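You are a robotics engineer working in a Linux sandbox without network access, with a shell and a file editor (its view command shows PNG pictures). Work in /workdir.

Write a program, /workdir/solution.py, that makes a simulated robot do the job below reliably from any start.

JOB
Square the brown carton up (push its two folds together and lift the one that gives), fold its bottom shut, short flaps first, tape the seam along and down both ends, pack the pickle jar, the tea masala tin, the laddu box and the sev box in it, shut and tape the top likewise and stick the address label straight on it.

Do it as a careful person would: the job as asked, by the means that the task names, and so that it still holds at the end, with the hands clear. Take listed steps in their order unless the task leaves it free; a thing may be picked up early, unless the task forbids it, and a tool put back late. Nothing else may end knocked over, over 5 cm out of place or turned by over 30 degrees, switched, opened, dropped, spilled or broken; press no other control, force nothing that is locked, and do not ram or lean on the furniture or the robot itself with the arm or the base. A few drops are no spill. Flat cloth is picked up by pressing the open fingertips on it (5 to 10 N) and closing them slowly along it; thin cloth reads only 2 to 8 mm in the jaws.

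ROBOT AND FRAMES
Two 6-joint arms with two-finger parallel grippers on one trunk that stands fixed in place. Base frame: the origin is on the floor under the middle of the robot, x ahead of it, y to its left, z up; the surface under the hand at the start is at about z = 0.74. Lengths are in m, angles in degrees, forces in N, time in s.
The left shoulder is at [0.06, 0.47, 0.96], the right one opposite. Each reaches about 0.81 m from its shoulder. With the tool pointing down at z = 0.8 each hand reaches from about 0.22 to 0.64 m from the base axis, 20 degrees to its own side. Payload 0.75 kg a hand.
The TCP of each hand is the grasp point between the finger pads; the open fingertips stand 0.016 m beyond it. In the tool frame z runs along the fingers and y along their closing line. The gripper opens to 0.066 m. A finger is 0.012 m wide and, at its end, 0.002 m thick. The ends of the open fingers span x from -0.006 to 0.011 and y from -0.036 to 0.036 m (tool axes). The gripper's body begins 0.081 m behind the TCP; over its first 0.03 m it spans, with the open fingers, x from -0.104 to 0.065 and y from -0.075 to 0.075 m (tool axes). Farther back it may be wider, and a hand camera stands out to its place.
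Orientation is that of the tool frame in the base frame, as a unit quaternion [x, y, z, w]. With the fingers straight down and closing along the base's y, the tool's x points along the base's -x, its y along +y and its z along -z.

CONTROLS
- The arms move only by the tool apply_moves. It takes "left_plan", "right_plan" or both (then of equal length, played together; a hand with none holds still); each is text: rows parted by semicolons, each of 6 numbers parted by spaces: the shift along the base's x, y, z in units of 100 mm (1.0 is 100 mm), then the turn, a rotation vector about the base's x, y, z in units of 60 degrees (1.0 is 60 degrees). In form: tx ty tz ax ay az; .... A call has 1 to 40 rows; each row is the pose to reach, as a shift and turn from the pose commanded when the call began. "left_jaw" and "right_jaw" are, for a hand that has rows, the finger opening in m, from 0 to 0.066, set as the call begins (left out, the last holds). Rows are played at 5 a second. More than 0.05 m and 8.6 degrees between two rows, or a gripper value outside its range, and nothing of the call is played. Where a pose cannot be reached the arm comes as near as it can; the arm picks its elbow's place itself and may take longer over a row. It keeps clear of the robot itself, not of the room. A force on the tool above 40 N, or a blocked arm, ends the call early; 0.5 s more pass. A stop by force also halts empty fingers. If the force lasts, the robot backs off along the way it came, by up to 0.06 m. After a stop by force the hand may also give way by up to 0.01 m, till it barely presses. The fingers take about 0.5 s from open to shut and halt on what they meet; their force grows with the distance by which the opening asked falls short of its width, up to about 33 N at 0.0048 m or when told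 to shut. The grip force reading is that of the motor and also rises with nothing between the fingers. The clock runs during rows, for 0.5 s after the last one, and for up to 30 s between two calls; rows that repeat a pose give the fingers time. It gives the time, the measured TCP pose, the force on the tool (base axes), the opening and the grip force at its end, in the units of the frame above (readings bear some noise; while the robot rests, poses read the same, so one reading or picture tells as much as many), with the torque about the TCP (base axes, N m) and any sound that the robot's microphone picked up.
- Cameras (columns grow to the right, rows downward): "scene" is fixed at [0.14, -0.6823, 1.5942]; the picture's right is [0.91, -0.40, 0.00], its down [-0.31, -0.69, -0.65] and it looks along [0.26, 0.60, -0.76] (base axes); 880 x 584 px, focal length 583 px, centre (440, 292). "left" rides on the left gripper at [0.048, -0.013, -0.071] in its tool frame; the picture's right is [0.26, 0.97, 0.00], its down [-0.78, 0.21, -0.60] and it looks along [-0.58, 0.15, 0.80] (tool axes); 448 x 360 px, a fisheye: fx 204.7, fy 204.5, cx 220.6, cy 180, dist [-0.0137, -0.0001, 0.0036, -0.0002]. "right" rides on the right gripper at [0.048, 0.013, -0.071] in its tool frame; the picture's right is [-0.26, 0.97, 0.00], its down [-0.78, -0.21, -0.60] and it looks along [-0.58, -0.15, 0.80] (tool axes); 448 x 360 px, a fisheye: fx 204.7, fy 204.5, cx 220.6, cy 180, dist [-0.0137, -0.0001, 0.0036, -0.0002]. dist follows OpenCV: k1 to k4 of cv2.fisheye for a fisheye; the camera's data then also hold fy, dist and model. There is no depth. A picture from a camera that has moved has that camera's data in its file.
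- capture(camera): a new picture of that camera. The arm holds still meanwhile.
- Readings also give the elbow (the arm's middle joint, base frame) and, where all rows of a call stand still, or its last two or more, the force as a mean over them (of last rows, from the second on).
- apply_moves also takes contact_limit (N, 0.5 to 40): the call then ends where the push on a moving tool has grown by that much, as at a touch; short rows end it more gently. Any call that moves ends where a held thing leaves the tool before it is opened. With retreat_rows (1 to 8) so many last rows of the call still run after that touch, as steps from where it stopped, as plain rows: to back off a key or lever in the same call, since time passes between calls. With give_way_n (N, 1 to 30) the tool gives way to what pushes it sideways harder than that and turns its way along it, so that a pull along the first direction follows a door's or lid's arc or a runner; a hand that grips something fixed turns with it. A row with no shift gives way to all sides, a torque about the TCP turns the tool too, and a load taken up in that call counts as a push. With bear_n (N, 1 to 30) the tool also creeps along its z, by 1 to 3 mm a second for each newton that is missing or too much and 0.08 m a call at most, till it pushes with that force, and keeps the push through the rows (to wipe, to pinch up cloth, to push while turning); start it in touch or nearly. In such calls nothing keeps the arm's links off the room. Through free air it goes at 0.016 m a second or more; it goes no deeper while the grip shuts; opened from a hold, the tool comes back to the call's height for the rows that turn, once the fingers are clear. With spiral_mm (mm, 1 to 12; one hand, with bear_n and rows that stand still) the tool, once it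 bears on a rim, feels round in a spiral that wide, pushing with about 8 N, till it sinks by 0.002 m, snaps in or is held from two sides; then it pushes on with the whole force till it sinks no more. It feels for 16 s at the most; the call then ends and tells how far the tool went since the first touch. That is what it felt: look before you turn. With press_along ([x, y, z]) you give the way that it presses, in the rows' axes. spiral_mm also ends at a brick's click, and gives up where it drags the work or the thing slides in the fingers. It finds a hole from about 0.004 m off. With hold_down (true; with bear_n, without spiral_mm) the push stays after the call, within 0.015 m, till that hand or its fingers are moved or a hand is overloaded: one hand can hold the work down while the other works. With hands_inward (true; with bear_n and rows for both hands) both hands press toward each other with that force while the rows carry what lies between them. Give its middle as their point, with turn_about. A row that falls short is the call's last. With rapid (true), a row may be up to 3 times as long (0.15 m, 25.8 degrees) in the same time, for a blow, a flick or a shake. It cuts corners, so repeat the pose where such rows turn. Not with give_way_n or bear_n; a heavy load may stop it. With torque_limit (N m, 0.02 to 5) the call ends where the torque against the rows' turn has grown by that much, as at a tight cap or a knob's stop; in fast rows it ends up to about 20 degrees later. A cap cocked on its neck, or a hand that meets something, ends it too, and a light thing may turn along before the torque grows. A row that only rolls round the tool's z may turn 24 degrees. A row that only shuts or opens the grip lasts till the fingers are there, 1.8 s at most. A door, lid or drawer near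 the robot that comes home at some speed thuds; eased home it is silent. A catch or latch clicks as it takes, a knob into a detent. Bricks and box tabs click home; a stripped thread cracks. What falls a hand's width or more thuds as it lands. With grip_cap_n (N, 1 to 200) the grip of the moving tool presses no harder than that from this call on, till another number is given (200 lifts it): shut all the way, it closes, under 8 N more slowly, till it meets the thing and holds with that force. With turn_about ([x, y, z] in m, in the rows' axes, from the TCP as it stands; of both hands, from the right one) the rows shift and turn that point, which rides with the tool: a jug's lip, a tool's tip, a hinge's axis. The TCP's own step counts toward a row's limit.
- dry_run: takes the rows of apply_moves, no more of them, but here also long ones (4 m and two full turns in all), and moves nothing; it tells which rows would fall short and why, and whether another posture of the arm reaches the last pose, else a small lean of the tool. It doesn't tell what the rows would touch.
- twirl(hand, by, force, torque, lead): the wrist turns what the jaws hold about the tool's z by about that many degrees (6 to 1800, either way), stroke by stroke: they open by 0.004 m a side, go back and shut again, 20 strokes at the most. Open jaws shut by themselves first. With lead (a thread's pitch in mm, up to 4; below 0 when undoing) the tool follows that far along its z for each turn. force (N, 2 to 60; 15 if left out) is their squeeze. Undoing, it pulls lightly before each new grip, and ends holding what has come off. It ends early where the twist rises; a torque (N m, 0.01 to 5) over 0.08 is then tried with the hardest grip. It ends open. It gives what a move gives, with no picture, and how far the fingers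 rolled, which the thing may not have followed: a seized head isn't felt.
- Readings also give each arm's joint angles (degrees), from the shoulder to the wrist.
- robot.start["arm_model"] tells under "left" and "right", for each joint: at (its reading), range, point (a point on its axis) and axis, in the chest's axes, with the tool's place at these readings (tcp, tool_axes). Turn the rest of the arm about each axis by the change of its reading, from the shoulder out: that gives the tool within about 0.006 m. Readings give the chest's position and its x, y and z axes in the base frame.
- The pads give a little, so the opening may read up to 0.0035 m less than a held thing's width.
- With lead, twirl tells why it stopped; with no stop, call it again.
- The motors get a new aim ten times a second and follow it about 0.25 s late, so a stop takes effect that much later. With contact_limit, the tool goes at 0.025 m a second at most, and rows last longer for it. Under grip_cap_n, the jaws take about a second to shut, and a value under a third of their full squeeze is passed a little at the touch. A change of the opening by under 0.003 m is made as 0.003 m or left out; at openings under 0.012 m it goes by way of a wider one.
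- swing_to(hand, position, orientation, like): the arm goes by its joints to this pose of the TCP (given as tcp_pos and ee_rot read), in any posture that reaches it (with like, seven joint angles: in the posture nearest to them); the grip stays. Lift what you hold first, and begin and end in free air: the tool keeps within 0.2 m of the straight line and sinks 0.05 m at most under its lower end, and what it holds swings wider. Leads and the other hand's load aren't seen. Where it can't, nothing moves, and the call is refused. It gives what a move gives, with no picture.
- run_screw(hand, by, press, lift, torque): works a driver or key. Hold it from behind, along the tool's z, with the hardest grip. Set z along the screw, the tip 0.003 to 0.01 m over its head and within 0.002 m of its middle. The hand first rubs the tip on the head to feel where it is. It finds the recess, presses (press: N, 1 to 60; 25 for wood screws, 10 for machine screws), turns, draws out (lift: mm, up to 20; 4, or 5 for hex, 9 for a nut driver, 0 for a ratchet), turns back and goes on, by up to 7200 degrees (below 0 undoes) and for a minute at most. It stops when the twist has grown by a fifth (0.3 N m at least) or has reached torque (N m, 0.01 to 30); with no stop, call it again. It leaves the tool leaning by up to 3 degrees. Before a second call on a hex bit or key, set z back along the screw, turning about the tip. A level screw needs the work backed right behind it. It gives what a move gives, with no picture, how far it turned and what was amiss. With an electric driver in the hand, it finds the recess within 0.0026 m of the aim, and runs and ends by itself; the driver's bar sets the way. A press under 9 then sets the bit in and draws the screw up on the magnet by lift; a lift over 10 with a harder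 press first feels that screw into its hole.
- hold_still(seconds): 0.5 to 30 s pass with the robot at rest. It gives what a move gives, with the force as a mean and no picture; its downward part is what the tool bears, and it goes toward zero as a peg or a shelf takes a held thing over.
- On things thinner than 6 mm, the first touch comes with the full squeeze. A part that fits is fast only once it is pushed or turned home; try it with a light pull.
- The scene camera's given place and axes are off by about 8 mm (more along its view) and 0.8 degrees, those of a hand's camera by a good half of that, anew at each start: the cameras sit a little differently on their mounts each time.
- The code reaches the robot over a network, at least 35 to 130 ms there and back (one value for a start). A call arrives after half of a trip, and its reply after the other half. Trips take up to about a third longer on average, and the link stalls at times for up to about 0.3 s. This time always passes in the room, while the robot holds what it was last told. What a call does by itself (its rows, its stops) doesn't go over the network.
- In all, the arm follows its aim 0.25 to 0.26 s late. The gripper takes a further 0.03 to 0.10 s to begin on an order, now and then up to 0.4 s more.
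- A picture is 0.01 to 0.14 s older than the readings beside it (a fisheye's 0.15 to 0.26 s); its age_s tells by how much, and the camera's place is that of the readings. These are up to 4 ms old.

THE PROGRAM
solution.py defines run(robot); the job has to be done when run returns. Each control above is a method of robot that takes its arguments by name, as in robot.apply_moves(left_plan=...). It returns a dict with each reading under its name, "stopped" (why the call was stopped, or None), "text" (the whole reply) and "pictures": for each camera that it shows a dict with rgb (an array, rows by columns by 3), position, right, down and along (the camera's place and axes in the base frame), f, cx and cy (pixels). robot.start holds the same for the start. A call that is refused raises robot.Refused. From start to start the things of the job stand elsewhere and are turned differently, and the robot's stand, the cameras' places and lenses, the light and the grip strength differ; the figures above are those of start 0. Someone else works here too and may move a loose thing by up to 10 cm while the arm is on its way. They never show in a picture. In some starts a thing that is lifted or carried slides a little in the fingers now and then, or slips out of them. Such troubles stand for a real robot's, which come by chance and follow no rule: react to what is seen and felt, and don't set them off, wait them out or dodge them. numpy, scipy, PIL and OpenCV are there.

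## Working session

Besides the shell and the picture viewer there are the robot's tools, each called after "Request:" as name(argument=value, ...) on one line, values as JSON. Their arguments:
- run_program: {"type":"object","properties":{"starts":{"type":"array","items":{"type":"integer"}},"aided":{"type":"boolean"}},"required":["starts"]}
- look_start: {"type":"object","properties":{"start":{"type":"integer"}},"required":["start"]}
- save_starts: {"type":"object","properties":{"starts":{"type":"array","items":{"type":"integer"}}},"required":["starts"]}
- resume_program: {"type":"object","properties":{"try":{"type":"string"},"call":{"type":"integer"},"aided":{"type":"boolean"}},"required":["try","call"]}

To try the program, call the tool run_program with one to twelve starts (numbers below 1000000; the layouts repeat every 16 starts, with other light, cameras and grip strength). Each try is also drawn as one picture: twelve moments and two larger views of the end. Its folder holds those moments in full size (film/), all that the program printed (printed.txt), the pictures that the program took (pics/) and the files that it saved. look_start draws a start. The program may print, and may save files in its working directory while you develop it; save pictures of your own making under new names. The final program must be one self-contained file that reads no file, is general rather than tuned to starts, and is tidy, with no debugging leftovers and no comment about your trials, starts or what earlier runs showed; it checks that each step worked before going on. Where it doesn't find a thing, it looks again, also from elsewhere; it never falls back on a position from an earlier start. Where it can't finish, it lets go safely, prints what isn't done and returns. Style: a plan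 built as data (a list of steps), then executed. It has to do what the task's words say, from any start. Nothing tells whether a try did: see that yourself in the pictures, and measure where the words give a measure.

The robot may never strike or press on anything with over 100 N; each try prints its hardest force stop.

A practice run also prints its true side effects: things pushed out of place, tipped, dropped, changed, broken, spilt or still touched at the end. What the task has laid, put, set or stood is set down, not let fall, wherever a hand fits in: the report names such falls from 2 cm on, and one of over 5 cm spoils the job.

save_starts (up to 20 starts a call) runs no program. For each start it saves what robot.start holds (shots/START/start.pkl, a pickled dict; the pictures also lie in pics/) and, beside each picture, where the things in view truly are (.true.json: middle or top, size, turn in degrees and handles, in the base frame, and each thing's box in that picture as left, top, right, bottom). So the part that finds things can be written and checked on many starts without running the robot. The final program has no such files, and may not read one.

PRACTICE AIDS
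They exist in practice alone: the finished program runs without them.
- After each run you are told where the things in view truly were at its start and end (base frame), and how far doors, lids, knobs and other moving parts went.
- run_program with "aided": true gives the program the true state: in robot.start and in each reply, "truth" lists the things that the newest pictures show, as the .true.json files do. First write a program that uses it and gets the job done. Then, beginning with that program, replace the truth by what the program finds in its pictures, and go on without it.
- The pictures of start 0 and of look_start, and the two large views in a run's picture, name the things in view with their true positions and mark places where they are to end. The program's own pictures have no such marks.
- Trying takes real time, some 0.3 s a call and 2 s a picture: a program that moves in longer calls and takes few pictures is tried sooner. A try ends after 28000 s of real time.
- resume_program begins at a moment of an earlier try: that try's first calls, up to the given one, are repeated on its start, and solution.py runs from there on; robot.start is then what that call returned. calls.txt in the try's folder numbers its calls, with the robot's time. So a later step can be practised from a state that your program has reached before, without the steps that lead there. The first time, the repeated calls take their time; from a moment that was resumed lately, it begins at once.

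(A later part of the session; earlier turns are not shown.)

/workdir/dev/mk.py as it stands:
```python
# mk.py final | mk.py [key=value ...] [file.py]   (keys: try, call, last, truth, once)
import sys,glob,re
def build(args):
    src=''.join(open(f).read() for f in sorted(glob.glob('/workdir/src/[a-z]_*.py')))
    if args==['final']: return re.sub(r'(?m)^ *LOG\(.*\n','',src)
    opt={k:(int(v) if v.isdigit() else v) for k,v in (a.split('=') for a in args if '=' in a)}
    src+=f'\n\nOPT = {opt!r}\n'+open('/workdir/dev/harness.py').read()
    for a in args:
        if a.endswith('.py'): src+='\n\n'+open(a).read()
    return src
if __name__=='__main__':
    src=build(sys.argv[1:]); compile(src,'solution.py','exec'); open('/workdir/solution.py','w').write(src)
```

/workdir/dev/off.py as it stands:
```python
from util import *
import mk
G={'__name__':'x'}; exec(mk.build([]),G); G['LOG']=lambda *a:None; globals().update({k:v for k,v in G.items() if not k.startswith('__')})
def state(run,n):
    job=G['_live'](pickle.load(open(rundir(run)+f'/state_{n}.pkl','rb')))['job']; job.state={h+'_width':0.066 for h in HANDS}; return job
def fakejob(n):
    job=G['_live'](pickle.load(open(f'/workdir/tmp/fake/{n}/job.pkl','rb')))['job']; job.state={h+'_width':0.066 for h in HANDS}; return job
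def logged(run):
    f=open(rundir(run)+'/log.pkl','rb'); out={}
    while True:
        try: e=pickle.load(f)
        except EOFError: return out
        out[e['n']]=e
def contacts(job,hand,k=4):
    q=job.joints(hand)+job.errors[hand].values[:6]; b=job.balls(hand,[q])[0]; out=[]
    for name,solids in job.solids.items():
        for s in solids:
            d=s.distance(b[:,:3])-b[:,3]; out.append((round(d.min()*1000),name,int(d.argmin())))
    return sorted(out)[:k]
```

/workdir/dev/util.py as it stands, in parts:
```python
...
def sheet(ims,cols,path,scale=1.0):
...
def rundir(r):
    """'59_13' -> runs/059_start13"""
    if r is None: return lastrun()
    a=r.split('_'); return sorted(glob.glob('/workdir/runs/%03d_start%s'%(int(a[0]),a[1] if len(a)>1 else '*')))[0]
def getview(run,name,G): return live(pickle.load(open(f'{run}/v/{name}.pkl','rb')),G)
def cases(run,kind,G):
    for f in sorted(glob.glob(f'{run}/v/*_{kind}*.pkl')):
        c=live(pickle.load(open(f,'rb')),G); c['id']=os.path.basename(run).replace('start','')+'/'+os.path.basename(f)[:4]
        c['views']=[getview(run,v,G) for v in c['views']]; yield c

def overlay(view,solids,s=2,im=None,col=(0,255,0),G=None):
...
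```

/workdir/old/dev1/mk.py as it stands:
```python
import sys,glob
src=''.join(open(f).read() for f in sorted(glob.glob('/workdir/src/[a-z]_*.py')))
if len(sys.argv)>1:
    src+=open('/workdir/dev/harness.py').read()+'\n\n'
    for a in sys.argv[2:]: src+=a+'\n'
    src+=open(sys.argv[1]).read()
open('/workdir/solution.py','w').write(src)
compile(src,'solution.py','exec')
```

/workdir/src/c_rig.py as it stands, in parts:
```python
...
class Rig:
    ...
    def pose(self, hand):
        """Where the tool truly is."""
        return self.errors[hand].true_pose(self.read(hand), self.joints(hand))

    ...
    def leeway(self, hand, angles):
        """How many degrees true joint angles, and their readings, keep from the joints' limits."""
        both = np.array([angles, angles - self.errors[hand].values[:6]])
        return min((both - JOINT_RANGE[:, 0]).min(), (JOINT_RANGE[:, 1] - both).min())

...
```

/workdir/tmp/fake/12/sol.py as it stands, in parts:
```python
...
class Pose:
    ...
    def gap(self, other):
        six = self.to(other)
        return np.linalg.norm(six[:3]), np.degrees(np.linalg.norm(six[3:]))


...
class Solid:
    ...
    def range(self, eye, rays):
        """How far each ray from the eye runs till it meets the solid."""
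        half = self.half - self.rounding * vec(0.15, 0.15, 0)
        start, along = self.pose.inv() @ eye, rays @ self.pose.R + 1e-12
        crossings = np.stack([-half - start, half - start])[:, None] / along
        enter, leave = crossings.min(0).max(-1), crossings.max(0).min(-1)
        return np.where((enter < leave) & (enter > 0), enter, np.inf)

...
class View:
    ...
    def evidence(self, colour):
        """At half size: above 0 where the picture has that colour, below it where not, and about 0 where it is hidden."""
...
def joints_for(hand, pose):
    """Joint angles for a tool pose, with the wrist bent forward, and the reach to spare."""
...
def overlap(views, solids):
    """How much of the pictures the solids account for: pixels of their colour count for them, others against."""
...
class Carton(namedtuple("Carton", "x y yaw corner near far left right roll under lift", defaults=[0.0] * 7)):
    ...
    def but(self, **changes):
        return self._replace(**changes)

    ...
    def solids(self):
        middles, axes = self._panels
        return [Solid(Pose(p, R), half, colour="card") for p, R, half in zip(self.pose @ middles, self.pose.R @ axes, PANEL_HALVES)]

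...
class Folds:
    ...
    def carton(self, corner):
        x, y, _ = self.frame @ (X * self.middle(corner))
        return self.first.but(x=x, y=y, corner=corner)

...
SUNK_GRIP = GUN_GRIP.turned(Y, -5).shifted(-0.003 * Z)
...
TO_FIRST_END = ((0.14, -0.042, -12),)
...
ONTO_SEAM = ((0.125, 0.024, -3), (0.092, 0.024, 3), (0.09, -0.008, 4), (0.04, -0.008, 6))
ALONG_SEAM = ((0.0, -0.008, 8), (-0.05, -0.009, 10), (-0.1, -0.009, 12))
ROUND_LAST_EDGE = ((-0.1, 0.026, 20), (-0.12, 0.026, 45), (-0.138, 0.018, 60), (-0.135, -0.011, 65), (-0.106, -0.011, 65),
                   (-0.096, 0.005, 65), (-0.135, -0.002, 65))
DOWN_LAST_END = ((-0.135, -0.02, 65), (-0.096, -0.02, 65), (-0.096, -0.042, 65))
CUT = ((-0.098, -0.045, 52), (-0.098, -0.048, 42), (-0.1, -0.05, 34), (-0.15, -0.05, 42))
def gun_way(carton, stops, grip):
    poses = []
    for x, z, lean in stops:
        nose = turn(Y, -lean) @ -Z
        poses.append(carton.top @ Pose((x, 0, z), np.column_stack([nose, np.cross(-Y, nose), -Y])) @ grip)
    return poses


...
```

Request:
resume_program(try="078_start11", call=122, aided=true)

```text
start 11: the program ran to its end; ended at 265 s after 31 calls; force stops 1, the hardest at 45 N; side effects: parcel back bottom is still touched; parcel front bottom is still touched; picture: runs/079_start11/film.png
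truly, at the start (base frame, m): brown carton middle [0.462, -0.07, 0.742], turned -82.0 degrees; pickle jar middle [0.337, 0.314, 0.78], turned 38.0 degrees; brown carton inside top [0.42, -0.076, 0.813], turned -82.0 degrees; tea masala tin middle [0.421, 0.362, 0.779], turned 24.0 degrees; laddu box middle [0.388, 0.225, 0.764], turned 33.0 degrees; sev box middle [0.472, 0.272, 0.766], turned 33.0 degrees; address label middle [0.421, -0.551, 0.815], turned -90.0 degrees; yellow tray middle [0.406, 0.29, 0.746], turned 30.0 degrees; brown carton left bottom flap middle [0.378, -0.046, 0.748], turned to 0.0 degrees (shut 90.0, open 0.0); brown carton front bottom flap middle [0.379, -0.082, 0.742], turned to 0.0 degrees (shut 90.0, open 0.0); brown carton left wall middle [0.457, -0.035, 0.748], turned to 2.0 degrees (shut 90.0, open 0.0); brown carton back bottom flap middle [0.399, -0.22, 0.751], turned to 0.0 degrees (shut 90.0, open 0.0); brown carton right bottom flap middle [0.408, -0.254, 0.744], turned to -0.0 degrees (shut 90.0, open 0.0); brown carton left top flap middle [0.536, -0.024, 0.748], turned to 0.0 degrees (shut 90.0, open 0.0); brown carton back wall middle [0.482, -0.208, 0.751], turned to 178.0 degrees (shut 90.0, open 0.0); brown carton front top flap middle [0.545, -0.058, 0.742], turned to 0.0 degrees (shut 90.0, open 0.0)
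truly, at the end (base frame, m): brown carton middle [0.368, -0.118, 0.859], turned -27.0 degrees; pickle jar middle [0.337, 0.314, 0.78], turned 38.0 degrees; brown carton inside top [0.401, -0.054, 0.901], turned -27.0 degrees; tea masala tin middle [0.421, 0.362, 0.779], turned 24.0 degrees; laddu box middle [0.388, 0.225, 0.764], turned 33.0 degrees; sev box middle [0.472, 0.272, 0.766], turned 33.0 degrees; address label middle [0.421, -0.551, 0.815], turned -90.0 degrees; brown carton front bottom flap middle [0.379, -0.097, 0.934], turned to 40.1 degrees (shut 90.0, open 0.0); brown carton left bottom flap middle [0.337, -0.021, 0.905], turned to 87.1 degrees (shut 90.0, open 0.0); brown carton back bottom flap middle [0.42, -0.013, 0.93], turned to 49.7 degrees (shut 90.0, open 0.0); brown carton left wall middle [0.305, -0.005, 0.859], turned to 90.5 degrees (shut 90.0, open 0.0); brown carton right bottom flap middle [0.464, -0.086, 0.905], turned to 86.3 degrees (shut 90.0, open 0.0); brown carton back wall middle [0.432, 0.011, 0.858], turned to 89.5 degrees (shut 90.0, open 0.0); brown carton right wall middle [0.496, -0.102, 0.859], turned to 90.5 degrees (shut 90.0, open 0.0); brown carton left top flap middle [0.305, -0.005, 0.779], turned to -0.0 degrees (shut 90.0, open 0.0); brown carton front top flap middle [0.367, -0.121, 0.775], turned to -5.0 degrees (shut 90.0, open 0.0)
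truly, parts that move: brown carton left bottom flap turns from 90 (shut) to 0 (open) degrees: 0 at the start, -0.6 to 128.1 on the way, 87.1 at the end; brown carton front bottom flap turns from 90 (shut) to 0 (open) degrees: 0 at the start, -2.2 to 40.3 on the way, 40.1 at the end; brown carton left wall turns from 90 (shut) to 0 (open) degrees: 2 at the start, 2 to 135 on the way, 90.5 at the end; brown carton back bottom flap turns from 90 (shut) to 0 (open) degrees: 0 at the start, 0 to 50 on the way, 49.7 at the end; brown carton right bottom flap turns from 90 (shut) to 0 (open) degrees: -0 at the start, -2.3 to 122.8 on the way, 86.3 at the end; brown carton left top flap turns from 90 (shut) to 0 (open) degrees: 0 at the start, 0 to 0 on the way, -0 at the end; brown carton back wall turns from 90 (shut) to 0 (open) degrees: 178 at the start, 45 to 178 on the way, 89.5 at the end; brown carton front top flap turns from 90 (shut) to 0 (open) degrees: 0 at the start, -5.3 to 9.7 on the way, -5 at the end
```

```bash
cd /workdir; V="vantage" W=170 dev/lg 79
```

```text
# 079_start11
== 6 fold the bottom's long flaps [122] sim 230 real 0
  choose fold_long_flaps 0.0008 [((0.0182), (-45, 1, -0.08), ''), ((0.0008), (24, 15, 1, -0.01), '<4 L0@2 ball38 far flap>')]
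   mv 123 ('l', [-2, 2, -1, 1, 0, 0], [-1, -1, 2]) ('r', [2, -2, -2, -2, 1, 0], [-3, -4, -2])
     spy [124] (387 -64 -31.8 th89.4 n1 f0 l76 r72 R0) tilt 0
  track [126] (380 -72 -32.6 th91.0 n0 f0 l72 r72 R0) q0.61 0.2s true (387 -64 -31.8 th89.4 n1 f0 l76 r72 R0)
   mv 127 ('l', [2, -1, 0, 0, 0, 0], [-2, 3, 1])
     spy [128] (387 -65 -31.8 th89.4 n1 f0 l76 r72 R0) tilt 0
   mv 129 ('l', [1, 0, 0, 0, 0, 0], [-2, 3, 0])
     spy [130] (387 -65 -31.9 th89.1 n1 f0 l76 r72 R0) tilt 0
   mv 131 ('r', [-5, 3, 4, 1, 0, 0], [0, 2, 5])
     spy [132] (391 -66 -31.0 th90.9 n-2 f0 l91 r93 R0) tilt 0
   mv 133 ('l', [1, 1, 2, 0, 0, 0], [2, 5, 2])
     spy [134] (389 -66 -31.7 th92.6 n-2 f48 l94 r96 R0) tilt 0
   mv 135 ('r', [-3, 2, 0, 0, 0, 0], [0, 0, -2])
     spy [136] (388 -68 -31.8 th92.6 n-2 f48 l89 r84 R0) tilt 1
  choose push_long_flap right 0.0194 (0.0, (-122.68809873756138), 15, 15, 135) 
   mv 137 ('r', [1, -1, 4, -1, 2, 1], [-4, -3, 0])
     spy [138] (388 -68 -31.9 th92.6 n-2 f48 l89 r84 R0) tilt 1
   mv 139 ('r', [-1, -2, -3, -1, 0, 0], [-4, -7, -2])
     spy [140] (391 -66 -31.1 th92.2 n7 f48 l88 r84 R0) tilt 1
   mv 141 ('r', [-1, -3, 0, -1, 0, 0], [-6, -9, 2])
     spy [142] (392 -63 -30.3 th91.7 n14 f49 l88 r85 R0) tilt 0
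   left [ 3.  2.  1. -0. -0.  0.] [1.5 4.9 0.6]
   mv 143 ('r', [-2, -3, 1, -1, 0, 0], [-6, -9, 3])
     spy [144] (394 -60 -29.3 th91.0 n29 f49 l88 r86 R0) tilt 0
   left [ 5.  3.  0. -0.  0.  0.] [2.6 4.6 0.9]
   mv 145 ('r', [-1, -1, 5, 0, 0, 0], [-6, -10, 7])
     spy [146] (395 -60 -28.9 th90.6 n39 f50 l87 r86 R0) tilt 0
   left [ 5.  3.  0. -0.  0.  0.] [3.7 4.8 1.9]
   mv 147 ('r', [1, -2, 13, 1, -1, 0], [-8, -14, 14])
     spy [148] (399 -55 -27.6 th90.4 n40 f50 l87 r86 R0) tilt 0
   left [ 8.  7. -0.  0.  0.  1.] [ 1.9 12.7  0.5]
   mv 149 ('r', [3, 0, 24, 2, -1, 0], [-3, -11, 32])
     spy [150] (400 -54 -27.0 th90.4 n40 f50 l87 r86 R0) tilt 0
   left [ 9.  7. -1.  0.  0.  1.] [ 0.7 13.2  2.3]
  [151] stopped: stopped in row 2 (right hand): the force on the tool passed its limit at 45 N (the readings are from after the stop); the commanded pose is now the measu
     spy [152] (400 -54 -27.0 th90.5 n40 f50 l87 r86 R0) tilt 0
!! [152] attempt 0 Failure('a move was stopped in row 2 (right hand): the force on the tool passed its limit at 45 N (the readings are from after the stop)') [('fold_long
STOPPED at 6 fold the bottom's long flaps
```

View /workdir/runs/079_start11/film.png

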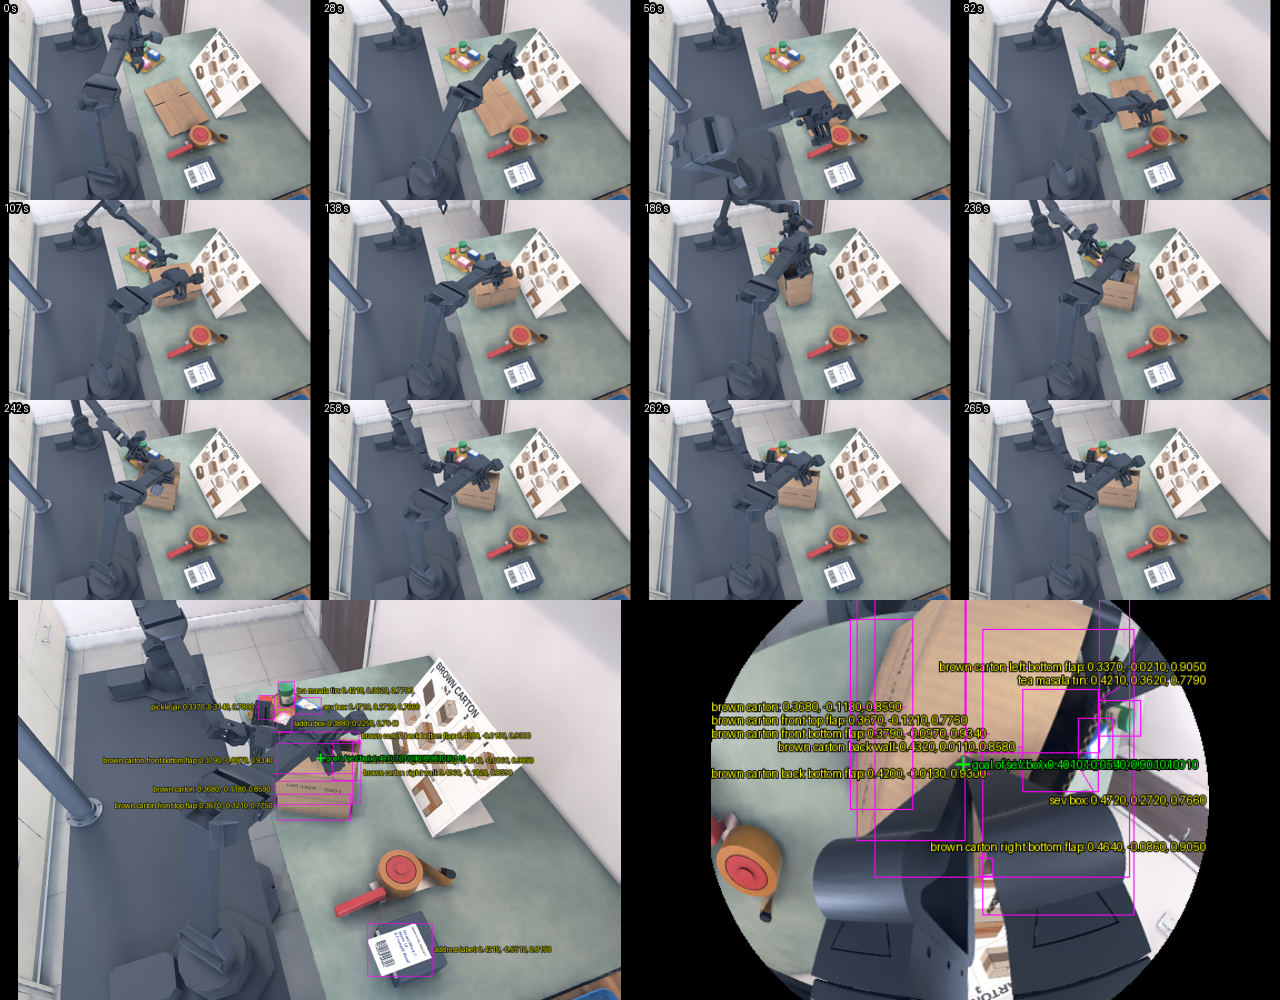

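```bash
cd /workdir; V="vantage" W=220 dev/lg 78 10 | sed -n '/== 7/,/(again)/p' | head -40; cat > /tmp/t.py <<'EOF'
from off import *
for run,a,b in (('78_10',183,190),('78_6',176,180),('78_0',173,177)):
    L=logged(run)
    for n in range(a,b+1):
        e=L[n]
        if e['name']=='apply_moves':
            s=e['state']; t=e['reply']['text']
            print(run,n,len(e['kw'].get('right_plan','').split(';')),s['right_tcp_pos'],s['right_joint angles'],s['right_ft_force'],[l[:330] for l in t.split('\n') if 'reach' in l or 'block' in l])
EOF
cd dev; PYTHONPATH=/workdir/dev:$PYTHONPATH python3 /tmp/t.py
```

```text
== 7 tape the bottom [175] sim 353 real 513
   mv 176 ('r', [1, 1, -3, 0, 0, 0], [-2, 0, 0])
  find [177] tape gun [ 554. -455.] -7.9 q0.67 0.2s err [ 8. -1.] -1.9
  draw 0.015 0
   mv 178 ('r', [-3, 2, 3, 0, 2, 0], [2, 1, -3])
  find [179] tape gun [ 560. -448.] -4.6 q0.64 0.1s err [14.  6.] 1.4
   mv 180 ('r', [0, -3, 1, 0, 0, 0], [0, 0, 2])
   mv 181 ('r', [2, 2, 0, 0, 0, 0], [-1, -1, 3])
   mv 182 ('r', [1, 1, 0, 0, 0, 0], [-2, 0, 3])
   mv 183 ('r', [-5, -5, -5, 0, 2, 0], [1, 1, -7])
  held [184] tape gun [-5. -2.  5. -1. -1. -1.] q0.78 true [-16.  -8.   5.   0.  -2.  -2.]
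  grip [ 4.7  0.1 -5.   1.3 -4.4  0.6] 0.78 0.0216
!! [185] attempt 0 Failure('a move was out of reach') [('tape_seam', 1955), ('travel', 538), ('_spied', 2504), ('move', 434), ('_play', 633)]
  (again)
78_10 183 8 [0.3724, -0.4101, 0.8371] [25.1, 5.0, 0.0, 156.5, -135.4, 34.0, -18.4] [1.1, 1.1, -7.1] []
78_10 185 31 [0.6019, -0.211, 1.0196] [22.3, 52.7, 0.0, 14.6, 10.0, 98.4, -26.7] [-3.0, -1.2, -3.2] ['right hand out of reach, approached as far as the arm can: row 26 (row 26: the arm is stretched; short by 0.004 m and 1.0 degrees)']
78_10 187 1 [0.6038, -0.2099, 1.0271] [22.2, 52.7, 0.0, 13.4, 10.2, 98.3, -26.6] [0.4, 0.4, -3.6] []
78_10 188 3 [0.5842, -0.2322, 0.936] [20.6, 43.7, 0.0, 47.3, 11.1, 82.2, -30.5] [1.1, -0.1, -3.6] ['stopped in row 3 (right hand): the arm was blocked; the commanded pose is now the measured one']
78_10 190 1 [0.5801, -0.2341, 0.923] [20.6, 44.5, 0.0, 48.1, 11.1, 82.4, -30.6] [-5.8, -1.5, -5.1] []
78_6 177 31 [0.6111, -0.1572, 1.0247] [22.4, 54.0, 0.0, 15.3, 23.4, 88.3, -26.9] [-2.6, -1.5, -4.3] ['right hand out of reach, approached as far as the arm can: row 29 (row 29: the arm is stretched; short by 0.014 m and 5.0 degrees)']
78_6 179 1 [0.6115, -0.1572, 1.0258] [22.3, 54.3, 0.0, 14.7, 23.5, 88.4, -26.9] [-2.2, -1.1, -4.2] []
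78_6 180 3 [0.6005, -0.1731, 0.891] [21.2, 56.2, 0.0, 35.1, 24.3, 80.5, -31.8] [0.6, 1.0, -5.0] ['stopped in row 3 (right hand): the arm was blocked; the commanded pose is now the measured one']
78_0 174 31 [0.6217, -0.2059, 1.0022] [19.3, 53.7, 0.0, 18.1, 18.5, 91.1, -35.6] [-4.4, -1.8, -4.5] ['right hand out of reach, approached as far as the arm can: row 27 (row 27: the arm is stretched; short by 0.02 m and 6.0 degrees)']
78_0 176 1 [0.622, -0.206, 1.0021] [19.3, 53.8, 0.0, 17.9, 18.5, 91.2, -35.6] [-3.9, -0.9, -4.6] []
78_0 177 3 [0.6052, -0.222, 0.8842] [18.0, 54.0, 0.0, 39.1, 19.8, 82.0, -39.3] [-5.7, -0.9, -4.4] ['stopped in row 3 (right hand): the arm was blocked; the commanded pose is now the measured one']
```

```bash
cd /workdir; cat dev/fake.py; cat dev/t_tape.py | head -40; cat > /tmp/t.py <<'EOF'
from off import *
job=state('78_10',175)
stops = TO_FIRST_END + ONTO_SEAM[::3] + ALONG_SEAM[2:] + ROUND_LAST_EDGE[1:3] + DOWN_LAST_END[::2] + CUT[2:]
for h in (0,1):
  print('height', h)
  for x,y in ((0.35,-0.07),(0.375,-0.03),(0.375,-0.07),(0.375,-0.11),(0.405,-0.07),(0.405,-0.11)):
    out=[]
    for yaw in (-20,-26,-32,-38,-44,-50,-56):
        c=job.carton.but(x=x,y=y,yaw=yaw,under=90*h)
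        poses=gun_way(c,stops,SUNK_GRIP)
        sp=[joints_for('right',p)[1] for p in poses]; q=np.array([joints_for('right',p)[0] for p in poses])
        out.append('%3d@%d b%3d l%3d'%(min(sp)*1000,np.argmin(sp),q[:,4].min(),job.leeway('right',q)))
    print(x,y,' | '.join(out))
EOF
cd dev; PYTHONPATH=/workdir/dev:$PYTHONPATH python3 /tmp/t.py
```

```text
# fake.py LAYOUT [last]: runs the plan against an ideal kinematic robot, perception = expectation
import sys,os,pickle,numpy as np
from scipy.spatial.transform import Rotation
sys.path.insert(0,'/workdir/dev')
from mk import build
from lay2 import world
def fake(n,last=99):
    os.makedirs(f'/workdir/tmp/fake/{n}',exist_ok=True); os.chdir(f'/workdir/tmp/fake/{n}')
    T=world(n)
    if 'red tape gun' not in T: T['red tape gun']=dict(centre=[0.46,T['address label']['centre'][1]+0.17,0.769],yaw=-2)
    if 'address label' not in T: T['address label']=dict(centre=[0.39,T['red tape gun']['centre'][1]-0.17,0.815],yaw=-95)
    for k,t in T.items(): t['name']=k
    def before(job,index):
        g['JOB']=job
        if index==0:
            c,_=g['true_carton'](list(T.values()),g['Carton'](0,0,0,2)); job.note_carton(c)
            from util import start_view
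            job.edge=g['find_table_edge']([start_view(n,'scene',g)]); g['LOG']('flat',g['fmt'](c),'edge',job.edge.p,g['heading'](job.edge.R[:,0])); job.park('left','right'); return True
        f.grip={'pack':0.045,'tape':0.022}.get(g['PLAN'][index][0][:4],0.0026)
        if index>last: return True
    g={'__name__':'sol','FAKE':dict(world=list(T.values()),before=before)}
    src=build([]).replace('if not -0.0065 < slack < 0.011','if 0').replace('if force > 21','if 1').replace('folds.carton(88)','folds.carton(80)')
    open('sol.py','w').write(src); exec(compile(src,'sol.py','exec'),g)
    class Fake:
        class Refused(Exception): pass
        def __init__(s):
            s.start=pickle.load(open(f'/workdir/shots/{n}/start.pkl','rb')); s.pics=s.start['pictures']
            s.st={k:v for k,v in s.start.items() if k!='pictures'}; s.st['stopped']=None; s.st['text']=''; s.grip=0
        def apply_moves(s,**k):
            for h in ('left','right'):
                if h+'_jaw' in k: s.st[h+'_width']=k[h+'_jaw'] or (s.grip if h=='right' or s.grip!=0.022 else 0)
                if h+'_plan' not in k: continue
                rows=np.array([r.split() for r in k[h+'_plan'].split(';')],float)/np.repeat([10,3/np.pi],3)
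                P=getattr(s,h,g['Pose'](s.st[h+'_tcp_pos'],Rotation.from_quat(s.st[h+'_ee_rot']).as_matrix()))
                Q=P.nudged(rows[-1]); setattr(s,h,Q); q=g['joints_for'](h,Q)[0]
                q=q-sys._getframe(2).f_locals['rows'][-1][h][2]; Q=g['chain'](h,q)[2]
                s.st[h+'_tcp_pos']=list(Q.p); s.st[h+'_ee_rot']=list(Rotation.from_matrix(Q.R).as_quat()); s.st[h+'_joint angles']=list(np.insert(q,2,0))
            s.st['time_s']+=len(rows)/5+0.5
            return dict(s.st)
        def capture(s,camera): return dict(pictures={camera:s.pics[camera]})
        def hold_still(s,seconds): s.st['time_s']+=seconds; return dict(s.st)
    f=Fake(); g['run'](f); return g
if __name__=='__main__': fake(*map(int,sys.argv[1:]))
from util import *
G=load_src(); G['LOG']=print; globals().update(G)
run=rundir(sys.argv[1]); c=list(cases(run,'track',G))[-1]; K=c['found']; top=K.top
ims=[]
s=np.arange(-0.2,0.2,0.0005); t=np.arange(-0.07,0.07,0.0005)
S,T=np.meshgrid(s,t); e=0.109
P=np.stack([np.clip(S,-e,e),T,0.002-np.maximum(np.abs(S)-e,0)],-1)
for n in sys.argv[2:]:
    v=getview(run,n,G); px=v.project(top@P).astype(np.float32)
    im=cv2.remap(v.rgb,px[...,0],px[...,1],cv2.INTER_CUBIC)
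    for x in list(np.linspace(-e,e,7))+[sg*(e+0.02*k) for sg in (-1,1) for k in (1,2,3)]:
        i=int((x+0.2)/0.0005); im[:12,i]=255; im[-12:,i]=255
    ims.append(im)
sheet(ims,2,'/workdir/tmp/a.png')
height 0
0.35 -0.07  28@0 b 50 l 33 |  49@1 b 52 l 32 |  36@5 b 51 l 23 |   0@5 b 51 l  7 | -36@5 b 52 l  0 | -70@5 b 49 l -1 | -103@5 b 45 l -1
0.375 -0.03  -7@0 b 52 l  9 |  15@1 b 55 l 25 |   3@5 b 55 l 11 | -34@5 b 54 l  0 | -71@5 b 55 l -1 | -107@5 b 50 l -1 | -141@5 b 46 l -2
0.375 -0.07   7@0 b 50 l 23 |  31@0 b 52 l 33 |  41@5 b 53 l 24 |   3@5 b 52 l 10 | -33@5 b 52 l  0 | -68@5 b 51 l -1 | -102@5 b 47 l -1
0.375 -0.11  20@0 b 48 l 29 |  43@0 b 50 l 37 |  63@1 b 51 l 33 |  41@5 b 50 l 24 |   4@5 b 50 l 11 | -30@5 b 51 l  0 | -63@5 b 49 l -1
0.405 -0.07 -18@0 b 48 l  9 |   5@0 b 52 l 22 |  27@1 b 54 l 26 |   7@5 b 54 l 12 | -30@5 b 53 l  0 | -67@5 b 54 l -1 | -102@5 b 49 l -1
0.405 -0.11  -6@0 b 46 l  9 |  17@0 b 50 l 28 |  40@1 b 52 l 34 |  45@5 b 52 l 25 |   7@5 b 51 l 12 | -28@5 b 52 l  0 | -63@5 b 51 l -1
height 1
0.35 -0.07  52@0 b 38 l 33 |  78@0 b 40 l 26 |  50@6 b 39 l 18 |  11@6 b 39 l  5 | -26@6 b 39 l -5 | -62@6 b 39 l -7 | -96@6 b 34 l -7
0.375 -0.03  15@0 b 40 l 20 |  41@0 b 43 l 20 |  17@6 b 42 l  8 | -23@6 b 42 l -5 | -62@6 b 43 l -7 | -99@6 b 39 l -7 | -134@6 b 34 l -7
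0.375 -0.07  30@0 b 37 l 26 |  56@0 b 40 l 28 |  56@6 b 40 l 19 |  16@6 b 39 l  7 | -22@6 b 40 l -5 | -59@6 b 41 l -7 | -94@6 b 36 l -7
0.375 -0.11  44@0 b 35 l 30 |  68@0 b 38 l 34 |  94@0 b 39 l 27 |  55@6 b 38 l 19 |  17@6 b 38 l  8 | -19@6 b 39 l -5 | -54@6 b 38 l -7
0.405 -0.07   4@0 b 37 l 14 |  29@0 b 40 l 26 |  55@0 b 42 l 20 |  20@6 b 41 l  9 | -19@6 b 41 l -5 | -57@6 b 42 l -7 | -94@6 b 38 l -7
0.405 -0.11  17@0 b 35 l 21 |  41@0 b 37 l 29 |  66@0 b 40 l 28 |  60@6 b 39 l 20 |  20@6 b 39 l  9 | -17@6 b 39 l -5 | -54@6 b 40 l -7
```

```bash
cd /workdir; cat src/d_sight.py; for s in 0 2 3 6 7 10 11 12; do grep -h "^==\|track.* 0\.[0-4]s" runs/078_start$s/log.txt | awk -v s=$s '/^==/{h=$2;next}{print s, h, $0}' | sed 's/ th[0-9.]* n[-0-9]* f[-0-9]* l[-0-9]* r[-0-9]*//g; s/track//' | cut -c1-100; done | awk '{print}' | paste - - | column -t -s$'\t' | cut -c1-200
```

```text
# ---------------------------------------------------------------- finding shapes in pictures

def colour_maps(rgb):
    """For each colour that things are known by, how well each pixel shows it, from 0 to 1."""
    smooth = cv2.GaussianBlur(rgb.astype(np.float32), (0, 0), 0.7)
    r, g, b = np.moveaxis(np.log(smooth + 8), 2, 0)
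    glare = ramp(smooth[..., 0], 240, 254)
    table = ramp(2 * g - r - b, 0.03, 0.07) * ramp(2 * g - r - b, 0.3, 0.22) * ramp(r - b, 0.25, 0.18)
    plain = table * ramp(smooth[..., 1], 70, 130) * ramp(smooth[..., 1], 240, 220)
    cast = ((r - b) * plain).sum() / (plain.sum() + 500) * ramp(smooth[..., 2], 252, 225)
    r, b = r - cast / 2, b + cast / 2
    rg, gb = r - g, g - b
    warmth = np.maximum(ramp(1.5 * rg + gb + 0.12 * glare, 0.02, 0.56) * ramp(gb, -0.02, 0.08), 0.8 * glare * ramp(r - b, 0.04, 0.16))
    return {"card": warmth * ramp(gb, 0.62, 0.4) * ramp(rg, 0.75, 0.5),
            "table": ramp(rg, 0.04, 0.0) * ramp(2 * gb - rg, -0.02, 0.08),
            "red": ramp(rg - 0.8 * np.abs(gb), 0.15, 0.7),
            "orange": ramp(gb, 0.2, 0.75) * ramp(rg + 0.15 * glare, 0.05, 0.25),
            "green": ramp(-rg, 0.12, 0.55) * ramp(gb, -0.05, 0.1),
            "pink": ramp(rg - gb, 0.03, 0.35) * ramp(gb, 0.08, -0.02) * ramp(rg, 0.9, 0.6) * ramp(smooth[..., 0] - smooth[..., 1], 5, 20),
            "blue": ramp(b - r, 0.2, 0.8) * ramp(gb, 0.0, -0.15),
            "white": ramp(smooth.min(2), 120, 225) * ramp(gb - rg, 0.09, 0.03),
            "slate": ramp(b - r, 0.03, 0.17) * ramp(gb - rg, 0.08, 0.03) * ramp(smooth[..., 0], 200, 140),
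            "light": np.log(smooth.sum(2) + 40)}


def filled(mask):
    """The mask with each of its patches filled out to its hull, so that print on a thing counts as part of it."""
    patches = cv2.morphologyEx(mask.astype(np.uint8), cv2.MORPH_CLOSE, np.ones((5, 5), np.uint8))
    for patch in cv2.findContours(patches, cv2.RETR_EXTERNAL, cv2.CHAIN_APPROX_SIMPLE)[0]:
        cv2.fillConvexPoly(patches, cv2.convexHull(patch), 1)
    return patches


def sample(image, pixels):
    return ndimage.map_coordinates(image, [pixels[..., 1], pixels[..., 0]], order=1, mode="nearest")


def placed(marks, pose):
    """Marks (rows of a point, the tangent there and the inward direction) taken into a frame."""
    return np.stack([pose @ marks[:, 0], marks[:, 1] @ pose.R.T, marks[:, 2] @ pose.R.T], 1)


def trace(view, image, marks, reach, kind="fall"):
    """Looks across each mark for a fall of the image toward the outer side, a step either way or a thin valley.

    Returns the pixel found, the normal there and the strength of the find: 0 if there is none, -1 if it is hidden."""
    at = view.project(marks[:, 0])
    tangent = view.project(marks[:, 0] + 0.001 * marks[:, 1]) - at
    tangent /= np.linalg.norm(tangent, axis=1, keepdims=True) + 1e-9
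    normal = tangent[:, ::-1] * vec(1, -1)
    inward = view.project(marks[:, 0] + 0.001 * marks[:, 2]) - at
    normal *= np.where((normal * inward).sum(1) > 0, -1.0, 1.0)[:, None]
    steps = np.arange(-reach - 4, reach + 4.01, 0.5)
    across = at[:, None] + steps[None, :, None] * normal[:, None]
    profile = np.mean([sample(image, across + k * tangent[:, None]) for k in (-2, -1, 0, 1, 2)], axis=0)
    if kind == "valley":
        response = ndimage.gaussian_filter1d(profile, 3.0, order=2, axis=1) * 30
    else:
        response = -ndimage.gaussian_filter1d(profile, 2.0, order=1, axis=1) * 6
        response = np.abs(response) if kind == "step" else response
    weighted = response * (np.abs(steps) <= reach) * (1 - 0.4 * (steps / reach) ** 2)
    best = np.clip(weighted.argmax(1), 1, len(steps) - 2)
    low, mid, high = (response[np.arange(len(best)), best + k] for k in (-1, 0, 1))
    offset = steps[best] + 0.5 * np.clip(0.5 * (low - high) / np.minimum(low - 2 * mid + high, -1e-9), -1, 1)
    found = at + offset[:, None] * normal
    strength = np.where((mid >= low) & (mid >= high) & view.shows(found), np.maximum(mid, 0), 0.0)
    return found, normal, np.where(view.shows(at), strength, -1.0)


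def overlap(views, solids):
    """How much of the pictures the solids account for: pixels of their colour count for them, others against."""
    solids = [solid for solid in solids if solid.colour]
    corners = [solid.corners() for solid in solids]
    colours = list(dict.fromkeys(solid.colour for solid in solids))
    total = 0.0
    for view in views:
        pixels = np.clip(8 * view.project(np.concatenate(corners)) - 4, -3e4, 3e4).astype(np.int32)
        painted = np.zeros(view.evidence(colours[0]).shape, np.uint8)
        for solid, points in zip(solids, np.split(pixels, np.cumsum([len(c) for c in corners]))):
            cv2.fillConvexPoly(painted, cv2.convexHull(points), 1 + colours.index(solid.colour), shift=4)
        total += sum(view.evidence(colour)[painted == 1 + i].sum() for i, colour in enumerate(colours))
    return total


def climb(score, values, steps):
    """Betters the values one at a time, in ever smaller steps."""
    values, best = np.array(values, float), score(values)
    for size in (1.0, 0.5, 0.25, 0.12):
        for _ in range(8):
            before = best
            for move in np.r_[np.diag(steps), -np.diag(steps)] * size:
                trial = score(values + move)
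                if trial > best:
                    values, best = values + move, trial
            if best == before:
                break
    return values, best


def edge_finds(view, solids, reach, only=None):
    """Where the picture shows the solids' edges: (solid's index, its marks, pixels, normals, weights) for each."""
    finds = []
    for index, solid in enumerate(solids):
        marks = solid.outline(view.pose.p, 0.008) if solid.colour and only in (None, index) else []
        if not len(marks):
            continue
        point, tangent, inward = np.moveaxis(placed(marks, solid.pose), 1, 0)
        outward = np.cross(tangent, point - view.pose.p)
        outward *= -np.sign((outward * inward).sum(1, keepdims=True)) / np.linalg.norm(outward, axis=1, keepdims=True)
        rays = point + 0.003 * outward - view.pose.p
        depth = np.linalg.norm(rays, axis=1)
        rays /= depth[:, None]
        behind = np.array([each.range(view.pose.p, rays) - depth for each in solids])
        alike = behind[[each.colour == solid.colour for each in solids]].min(0)
        steepness = np.abs(rays @ solid.pose.R[:, solid.half.argmin()]) + 1e-6
        for chosen, image, kind, weight in (
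                (np.isinf(alike) & (behind.min(0) > -0.01), view.colours[solid.colour], "fall", 1.0),
                (np.isfinite(alike) & (alike * steepness > 0.01), view.colours["light"], "step", 0.5)):
            if chosen.any():
                found, normal, strength = trace(view, image, placed(marks[chosen], solid.pose), reach, kind)
                unknown = (strength < 0) | (sample(view.murk, found) > 0.5) & (solid.colour == "card")
                weights = np.where(unknown, np.nan, weight * ramp(strength, 0.03, 0.12))
                finds.append((index, marks[chosen, 0], found, normal, weights))
    return finds


def fit_edges(views, build, values, spread):
    """Adjusts the values from which solids are built till their edges lie on those in the pictures.

    Returns them, with the share of the edges in sight that were found in place."""
    first, values = np.array(values, float), np.array(values, float)
    for reach in (7, 4, 3.5):
        finds = [edge_finds(view, build(values), reach) for view in views]
        if not all(finds):
            return values, 0.0
        found, normal, weights = ([np.concatenate([f[k] for f in each]) for each in finds] for k in (2, 3, 4))
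        weights = np.concatenate(weights)

        def gaps(trial):
            solids = build(trial)
            return np.concatenate([
                ((view.project(np.concatenate([solids[f[0]].pose @ f[1] for f in each])) - pixels) * normals).sum(1)
                for view, each, pixels, normals in zip(views, finds, found, normal)])
        values = least_squares(lambda trial: np.r_[gaps(trial) * np.nan_to_num(weights), (trial - first) / spread],
                               values, loss="cauchy", f_scale=reach / 3, x_scale=spread, max_nfev=8).x
    in_place = (np.abs(gaps(values)) < 3.0) & (weights > 0.2)
    return values, in_place.sum() / max(np.isfinite(weights).sum(), 12)bash: column: command not found
```

```bash
cd /workdir; cat > /tmp/t.py <<'EOF'
from off import *
import glob
for s in (0,2,3,6,7,10,11,12):
    run=rundir(f'78_{s}'); steps=[(int(l.split('[')[1].split(']')[0]),int(l.split()[1])) for l in open(run+'/log.txt') if l.startswith('== ') and l.split()[1].isdigit()]
    out=[]
    for c in cases(run,'track',G):
        if not c['rigid']: continue
        n=int(c['views'][-1][:4]); st=[i for k,i in steps if k<n][-1]
        views=[getview(run,int(v[:4]),G) for v in c['views']]
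        K,q=G['_track'](views,c['guesses'],True); g=c['guesses'][0]; t=c['truth']
        d=K.pose.gap(g.pose); 
        area=overlap(views,g.solids()); best=overlap(views,K.solids())
        out.append(f"{s}/{n} st{st} q{q:.2f} d{d[0]*1000:.0f}/{d[1]:.0f} t{(t.pose.gap(g.pose)[0]*1000 if t else -1):.0f} ov{area:.0f}/{best:.0f}"+(' *' if q<0.35 or d[0]>0.015 else ''))
    print(' | '.join(out))
EOF
cd dev; grep -n "def cases" -A8 util.py; grep -n "def getview" -A6 util.py;  grep -n "def overlay" -A14 util.py; PYTHONPATH=/workdir/dev:$PYTHONPATH python3 /tmp/t.py
```

```text
54:def cases(run,kind,G):
55-    for f in sorted(glob.glob(f'{run}/v/*_{kind}*.pkl')):
56-        c=live(pickle.load(open(f,'rb')),G); c['id']=os.path.basename(run).replace('start','')+'/'+os.path.basename(f)[:4]
57-        c['views']=[getview(run,v,G) for v in c['views']]; yield c
58-
59-def overlay(view,solids,s=2,im=None,col=(0,255,0),G=None):
60-    if im is None:
61-        im=view.rgb.copy(); h=view.hidden>0; im[h]=(im[h]*0.6+np.array([60,0,60])).astype(np.uint8)
62-        im=cv2.resize(im,None,fx=s,fy=s,interpolation=cv2.INTER_CUBIC)
53:def getview(run,name,G): return live(pickle.load(open(f'{run}/v/{name}.pkl','rb')),G)
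54-def cases(run,kind,G):
55-    for f in sorted(glob.glob(f'{run}/v/*_{kind}*.pkl')):
56-        c=live(pickle.load(open(f,'rb')),G); c['id']=os.path.basename(run).replace('start','')+'/'+os.path.basename(f)[:4]
57-        c['views']=[getview(run,v,G) for v in c['views']]; yield c
58-
59-def overlay(view,solids,s=2,im=None,col=(0,255,0),G=None):
59:def overlay(view,solids,s=2,im=None,col=(0,255,0),G=None):
60-    if im is None:
61-        im=view.rgb.copy(); h=view.hidden>0; im[h]=(im[h]*0.6+np.array([60,0,60])).astype(np.uint8)
62-        im=cv2.resize(im,None,fx=s,fy=s,interpolation=cv2.INTER_CUBIC)
63-    for i,marks,found,normal,w in G['edge_finds'](view,solids,2.5):
64-        q=(view.project(solids[i].pose@marks)+0.5)*s-0.5
65-        for a,ww in zip(q,w):
66-            if np.isfinite(ww): cv2.circle(im,tuple(np.round(a*16).astype(int)),16,col if ww>0.6 else (0,255,255) if ww>0.2 else (255,0,255),-1,cv2.LINE_AA,4)
67-    return im
68-def start_view(s,c,G):
69-    v=G['View'](loadpic(f'/workdir/shots/{s}/pics/000_{c}.png')); st=pickle.load(open(f'/workdir/shots/{s}/start.pkl','rb'))
70-    for h in ('left','right'):
71-        q=np.delete(np.array(st[h+'_joint angles']),2); b=G['arm_balls'](h,q,G['hand_balls'](h,st[h+'_width'])); v.hide(b+[0,0,0,0.003])
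72-    return vTraceback (most recent call last):
  File "/tmp/t.py", line 8, in <module>
    n=int(c['views'][-1][:4]); st=[i for k,i in steps if k<n][-1]
          ~~~~~~~~~~~~~~^^^^
TypeError: 'View' object is not subscriptable
```

```bash
cd /workdir; sed -i "s/n=int(c\['views'\]\[-1\]\[:4\])/n=c['views'][-1].n/; s/views=\[getview.*/views=c['views']/" /tmp/t.py; cd dev; PYTHONPATH=/workdir/dev:$PYTHONPATH python3 /tmp/t.py
```

```text
0/41 st2 q0.67 d3/0 t4 ov4757/4844 | 0/50 st2 q0.68 d2/0 t4 ov14568/14549 | 0/90 st3 q0.59 d3/0 t5 ov606/566 | 0/102 st4 q0.55 d1/1 t3 ov693/654 | 0/114 st5 q0.63 d2/1 t4 ov3368/3352 | 0/123 st6 q0.55 d2/1 t3 ov7052/7096
2/46 st2 q0.55 d2/0 t5 ov11558/11576 | 2/98 st3 q0.53 d2/0 t3 ov3140/3107 | 2/110 st4 q0.49 d1/0 t3 ov977/949 | 2/122 st5 q0.29 d10/10 t3 ov4249/4394 * | 2/133 st5 q0.49 d2/0 t4 ov3675/3745 | 2/142 st6 q0.59 d2/0 t3 ov9242/9194
3/43 st2 q0.70 d1/0 t6 ov14562/14577 | 3/82 st3 q0.55 d6/0 t7 ov1413/1483 | 3/94 st4 q0.18 d10/5 t10 ov-1058/-756 * | 3/105 st4 q0.33 d15/4 t12 ov-1162/-661 * | 3/116 st4 q0.16 d11/5 t10 ov-1198/-778 * | 3/128 st5 q0.49 d5/2 t11 ov2786/2880 | 3/137 st6 q0.48 d3/0 t9 ov8811/8775
6/43 st2 q0.52 d5/0 t13 ov14984/14959 | 6/82 st3 q0.43 d2/0 t14 ov1646/1714 | 6/94 st3 q0.40 d14/1 t13 ov4093/4253 | 6/106 st4 q0.42 d4/0 t15 ov3545/3747 | 6/118 st5 q0.55 d1/1 t16 ov4212/4261 | 6/127 st6 q0.53 d5/2 t13 ov9797/9857
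7/57 st2 q0.76 d1/0 t3 ov13287/13308 | 7/87 st3 q0.44 d4/0 t4 ov-1566/-1550 | 7/99 st3 q0.27 d148/2 t4 ov-2014/-255 * | 7/110 st3 q0.43 d167/1 t4 ov-1877/-353 * | 7/121 st3 q0.04 d584/3 t4 ov-1410/-75 * | 7/133 st3 q0.18 d154/10 t4 ov-2570/-55 * | 7/145 st4 q0.35 d12/2 t8 ov-2396/-2166 | 7/157 st5 q0.54 d5/2 t8 ov848/957 | 7/166 st6 q0.33 d11/7 t5 ov5019/5194 * | 7/177 st6 q0.59 d3/2 t5 ov5062/4964 | 7/242 st8 q0.60 d5/1 t5 ov6660/6685 | 7/253 st9 q0.17 d592/92 t3 ov-7051/-196 * | 7/264 st9 q0.00 d599/3 t3 ov-6573/-142 * | 7/275 st9 q0.00 d602/94 t3 ov-6493/-108 * | 7/287 st10 q0.49 d3/0 t7 ov1446/1527 | 7/296 st11 q0.16 d319/17 t7 ov-5461/-72 * | 7/307 st11 q0.42 d6/0 t8 ov-4965/-4906 | 7/324 st12 q0.54 d3/0 t5 ov3112/3126 | 7/330 st12 q0.51 d3/1 t6 ov3757/3764 | 7/340 st13 q0.68 d1/1 t4 ov2428/2485 | 7/346 st13 q0.74 d3/1 t7 ov5043/5106 | 7/356 st14 q0.53 d5/1 t5 ov-2729/-2687 | 7/362 st14 q0.45 d6/0 t11 ov1211/1312 | 7/372 st15 q0.39 d2/0 t6 ov403/418 | 7/378 st15 q0.50 d1/0 t5 ov650/639 | 7/386 st17 q0.64 d22/0 t5 ov4333/4798 * | 7/397 st17 q0.45 d22/0 t5 ov3739/4284 * | 7/408 st17 q0.27 d29/1 t5 ov4477/5285 * | 7/417 st18 q0.60 d1/0 t6 ov1071/1108 | 7/426 st19 q0.44 d155/3 t6 ov-4527/860 * | 7/437 st19 q0.38 d166/4 t6 ov-4804/948 * | 7/448 st19 q0.40 d167/3 t6 ov-4892/830 * | 7/460 st20 q0.61 d5/0 t8 ov-2535/-2428 | 7/469 st21 q0.48 d5/2 t6 ov3832/3870
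10/41 st2 q0.53 d0/0 t3 ov14138/14128 | 10/92 st3 q0.36 d15/1 t1 ov5102/5244 * | 10/103 st3 q0.45 d3/0 t1 ov4875/4914 | 10/115 st3 q0.34 d24/10 t3 ov-1784/-1360 * | 10/126 st3 q0.29 d500/12 t2 ov-2284/20 * | 10/138 st4 q0.47 d2/1 t5 ov3466/3669 | 10/150 st5 q0.68 d1/1 t3 ov2560/2600 | 10/159 st6 q0.48 d3/1 t4 ov10448/10610 | 10/246 st8 q0.47 d7/1 t4 ov2098/2121 | 10/257 st9 q0.20 d18/4 t1 ov-3569/-3249 * | 10/268 st9 q0.41 d22/9 t2 ov-4279/-3712 * | 10/279 st9 q0.28 d23/9 t2 ov-4776/-4210 * | 10/291 st10 q0.14 d32/5 t3 ov-1174/-638 * | 10/302 st10 q0.12 d20/6 t3 ov-3214/-2954 * | 10/313 st10 q0.13 d258/27 t2 ov-3370/991 * | 10/330 st10 q0.10 d21/8 t2 ov6373/6888 * | 10/347 st10 q0.35 d2/3 t3 ov3796/4146
11/43 st2 q0.82 d1/1 t13 ov3311/3350 | 11/52 st2 q0.75 d1/0 t12 ov14524/14480 | 11/92 st3 q0.43 d3/0 t13 ov2241/2292 | 11/104 st4 q0.51 d2/1 t10 ov-10/36 | 11/116 st5 q0.54 d1/1 t9 ov5116/5123 | 11/125 st6 q0.69 d0/0 t11 ov8981/8987 | 11/147 st6 q0.56 d2/1 t7 ov6891/7040
12/43 st2 q0.89 d2/0 t8 ov5304/5246 | 12/52 st2 q0.65 d1/0 t8 ov13173/13198 | 12/92 st3 q0.43 d5/0 t8 ov59/75 | 12/104 st4 q0.38 d7/1 t5 ov858/1065 | 12/116 st5 q0.66 d3/1 t4 ov3664/3662 | 12/125 st6 q0.70 d2/0 t5 ov7104/7139 | 12/143 st6 q0.44 d5/1 t6 ov4412/4716
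```

```bash
cd /workdir; cat > /tmp/t.py <<'EOF'
from off import *
ims=[]
for s,n in ((7,99),(7,253),(7,426),(7,296),(10,291),(3,94)):
    run=rundir(f'78_{s}')
    c=[c for c in cases(run,'track',G) if c['views'][-1].n==n][0]
    for v in c['views']:
        im=overlay(v,c['guesses'][0].solids(),1,G=G); ev=cv2.resize(v.evidence('card'),im.shape[1::-1]); e=np.clip((ev+0.7)/1.7*255,0,255).astype(np.uint8)
        ims+=[im,np.dstack([e]*3)]
sheet([cv2.resize(i,None,fx=0.8,fy=0.8,interpolation=cv2.INTER_AREA) for i in ims],4,'/workdir/tmp/a.png')
EOF
cd dev; PYTHONPATH=/workdir/dev:$PYTHONPATH python3 /tmp/t.py
```

```text
(no output)
```

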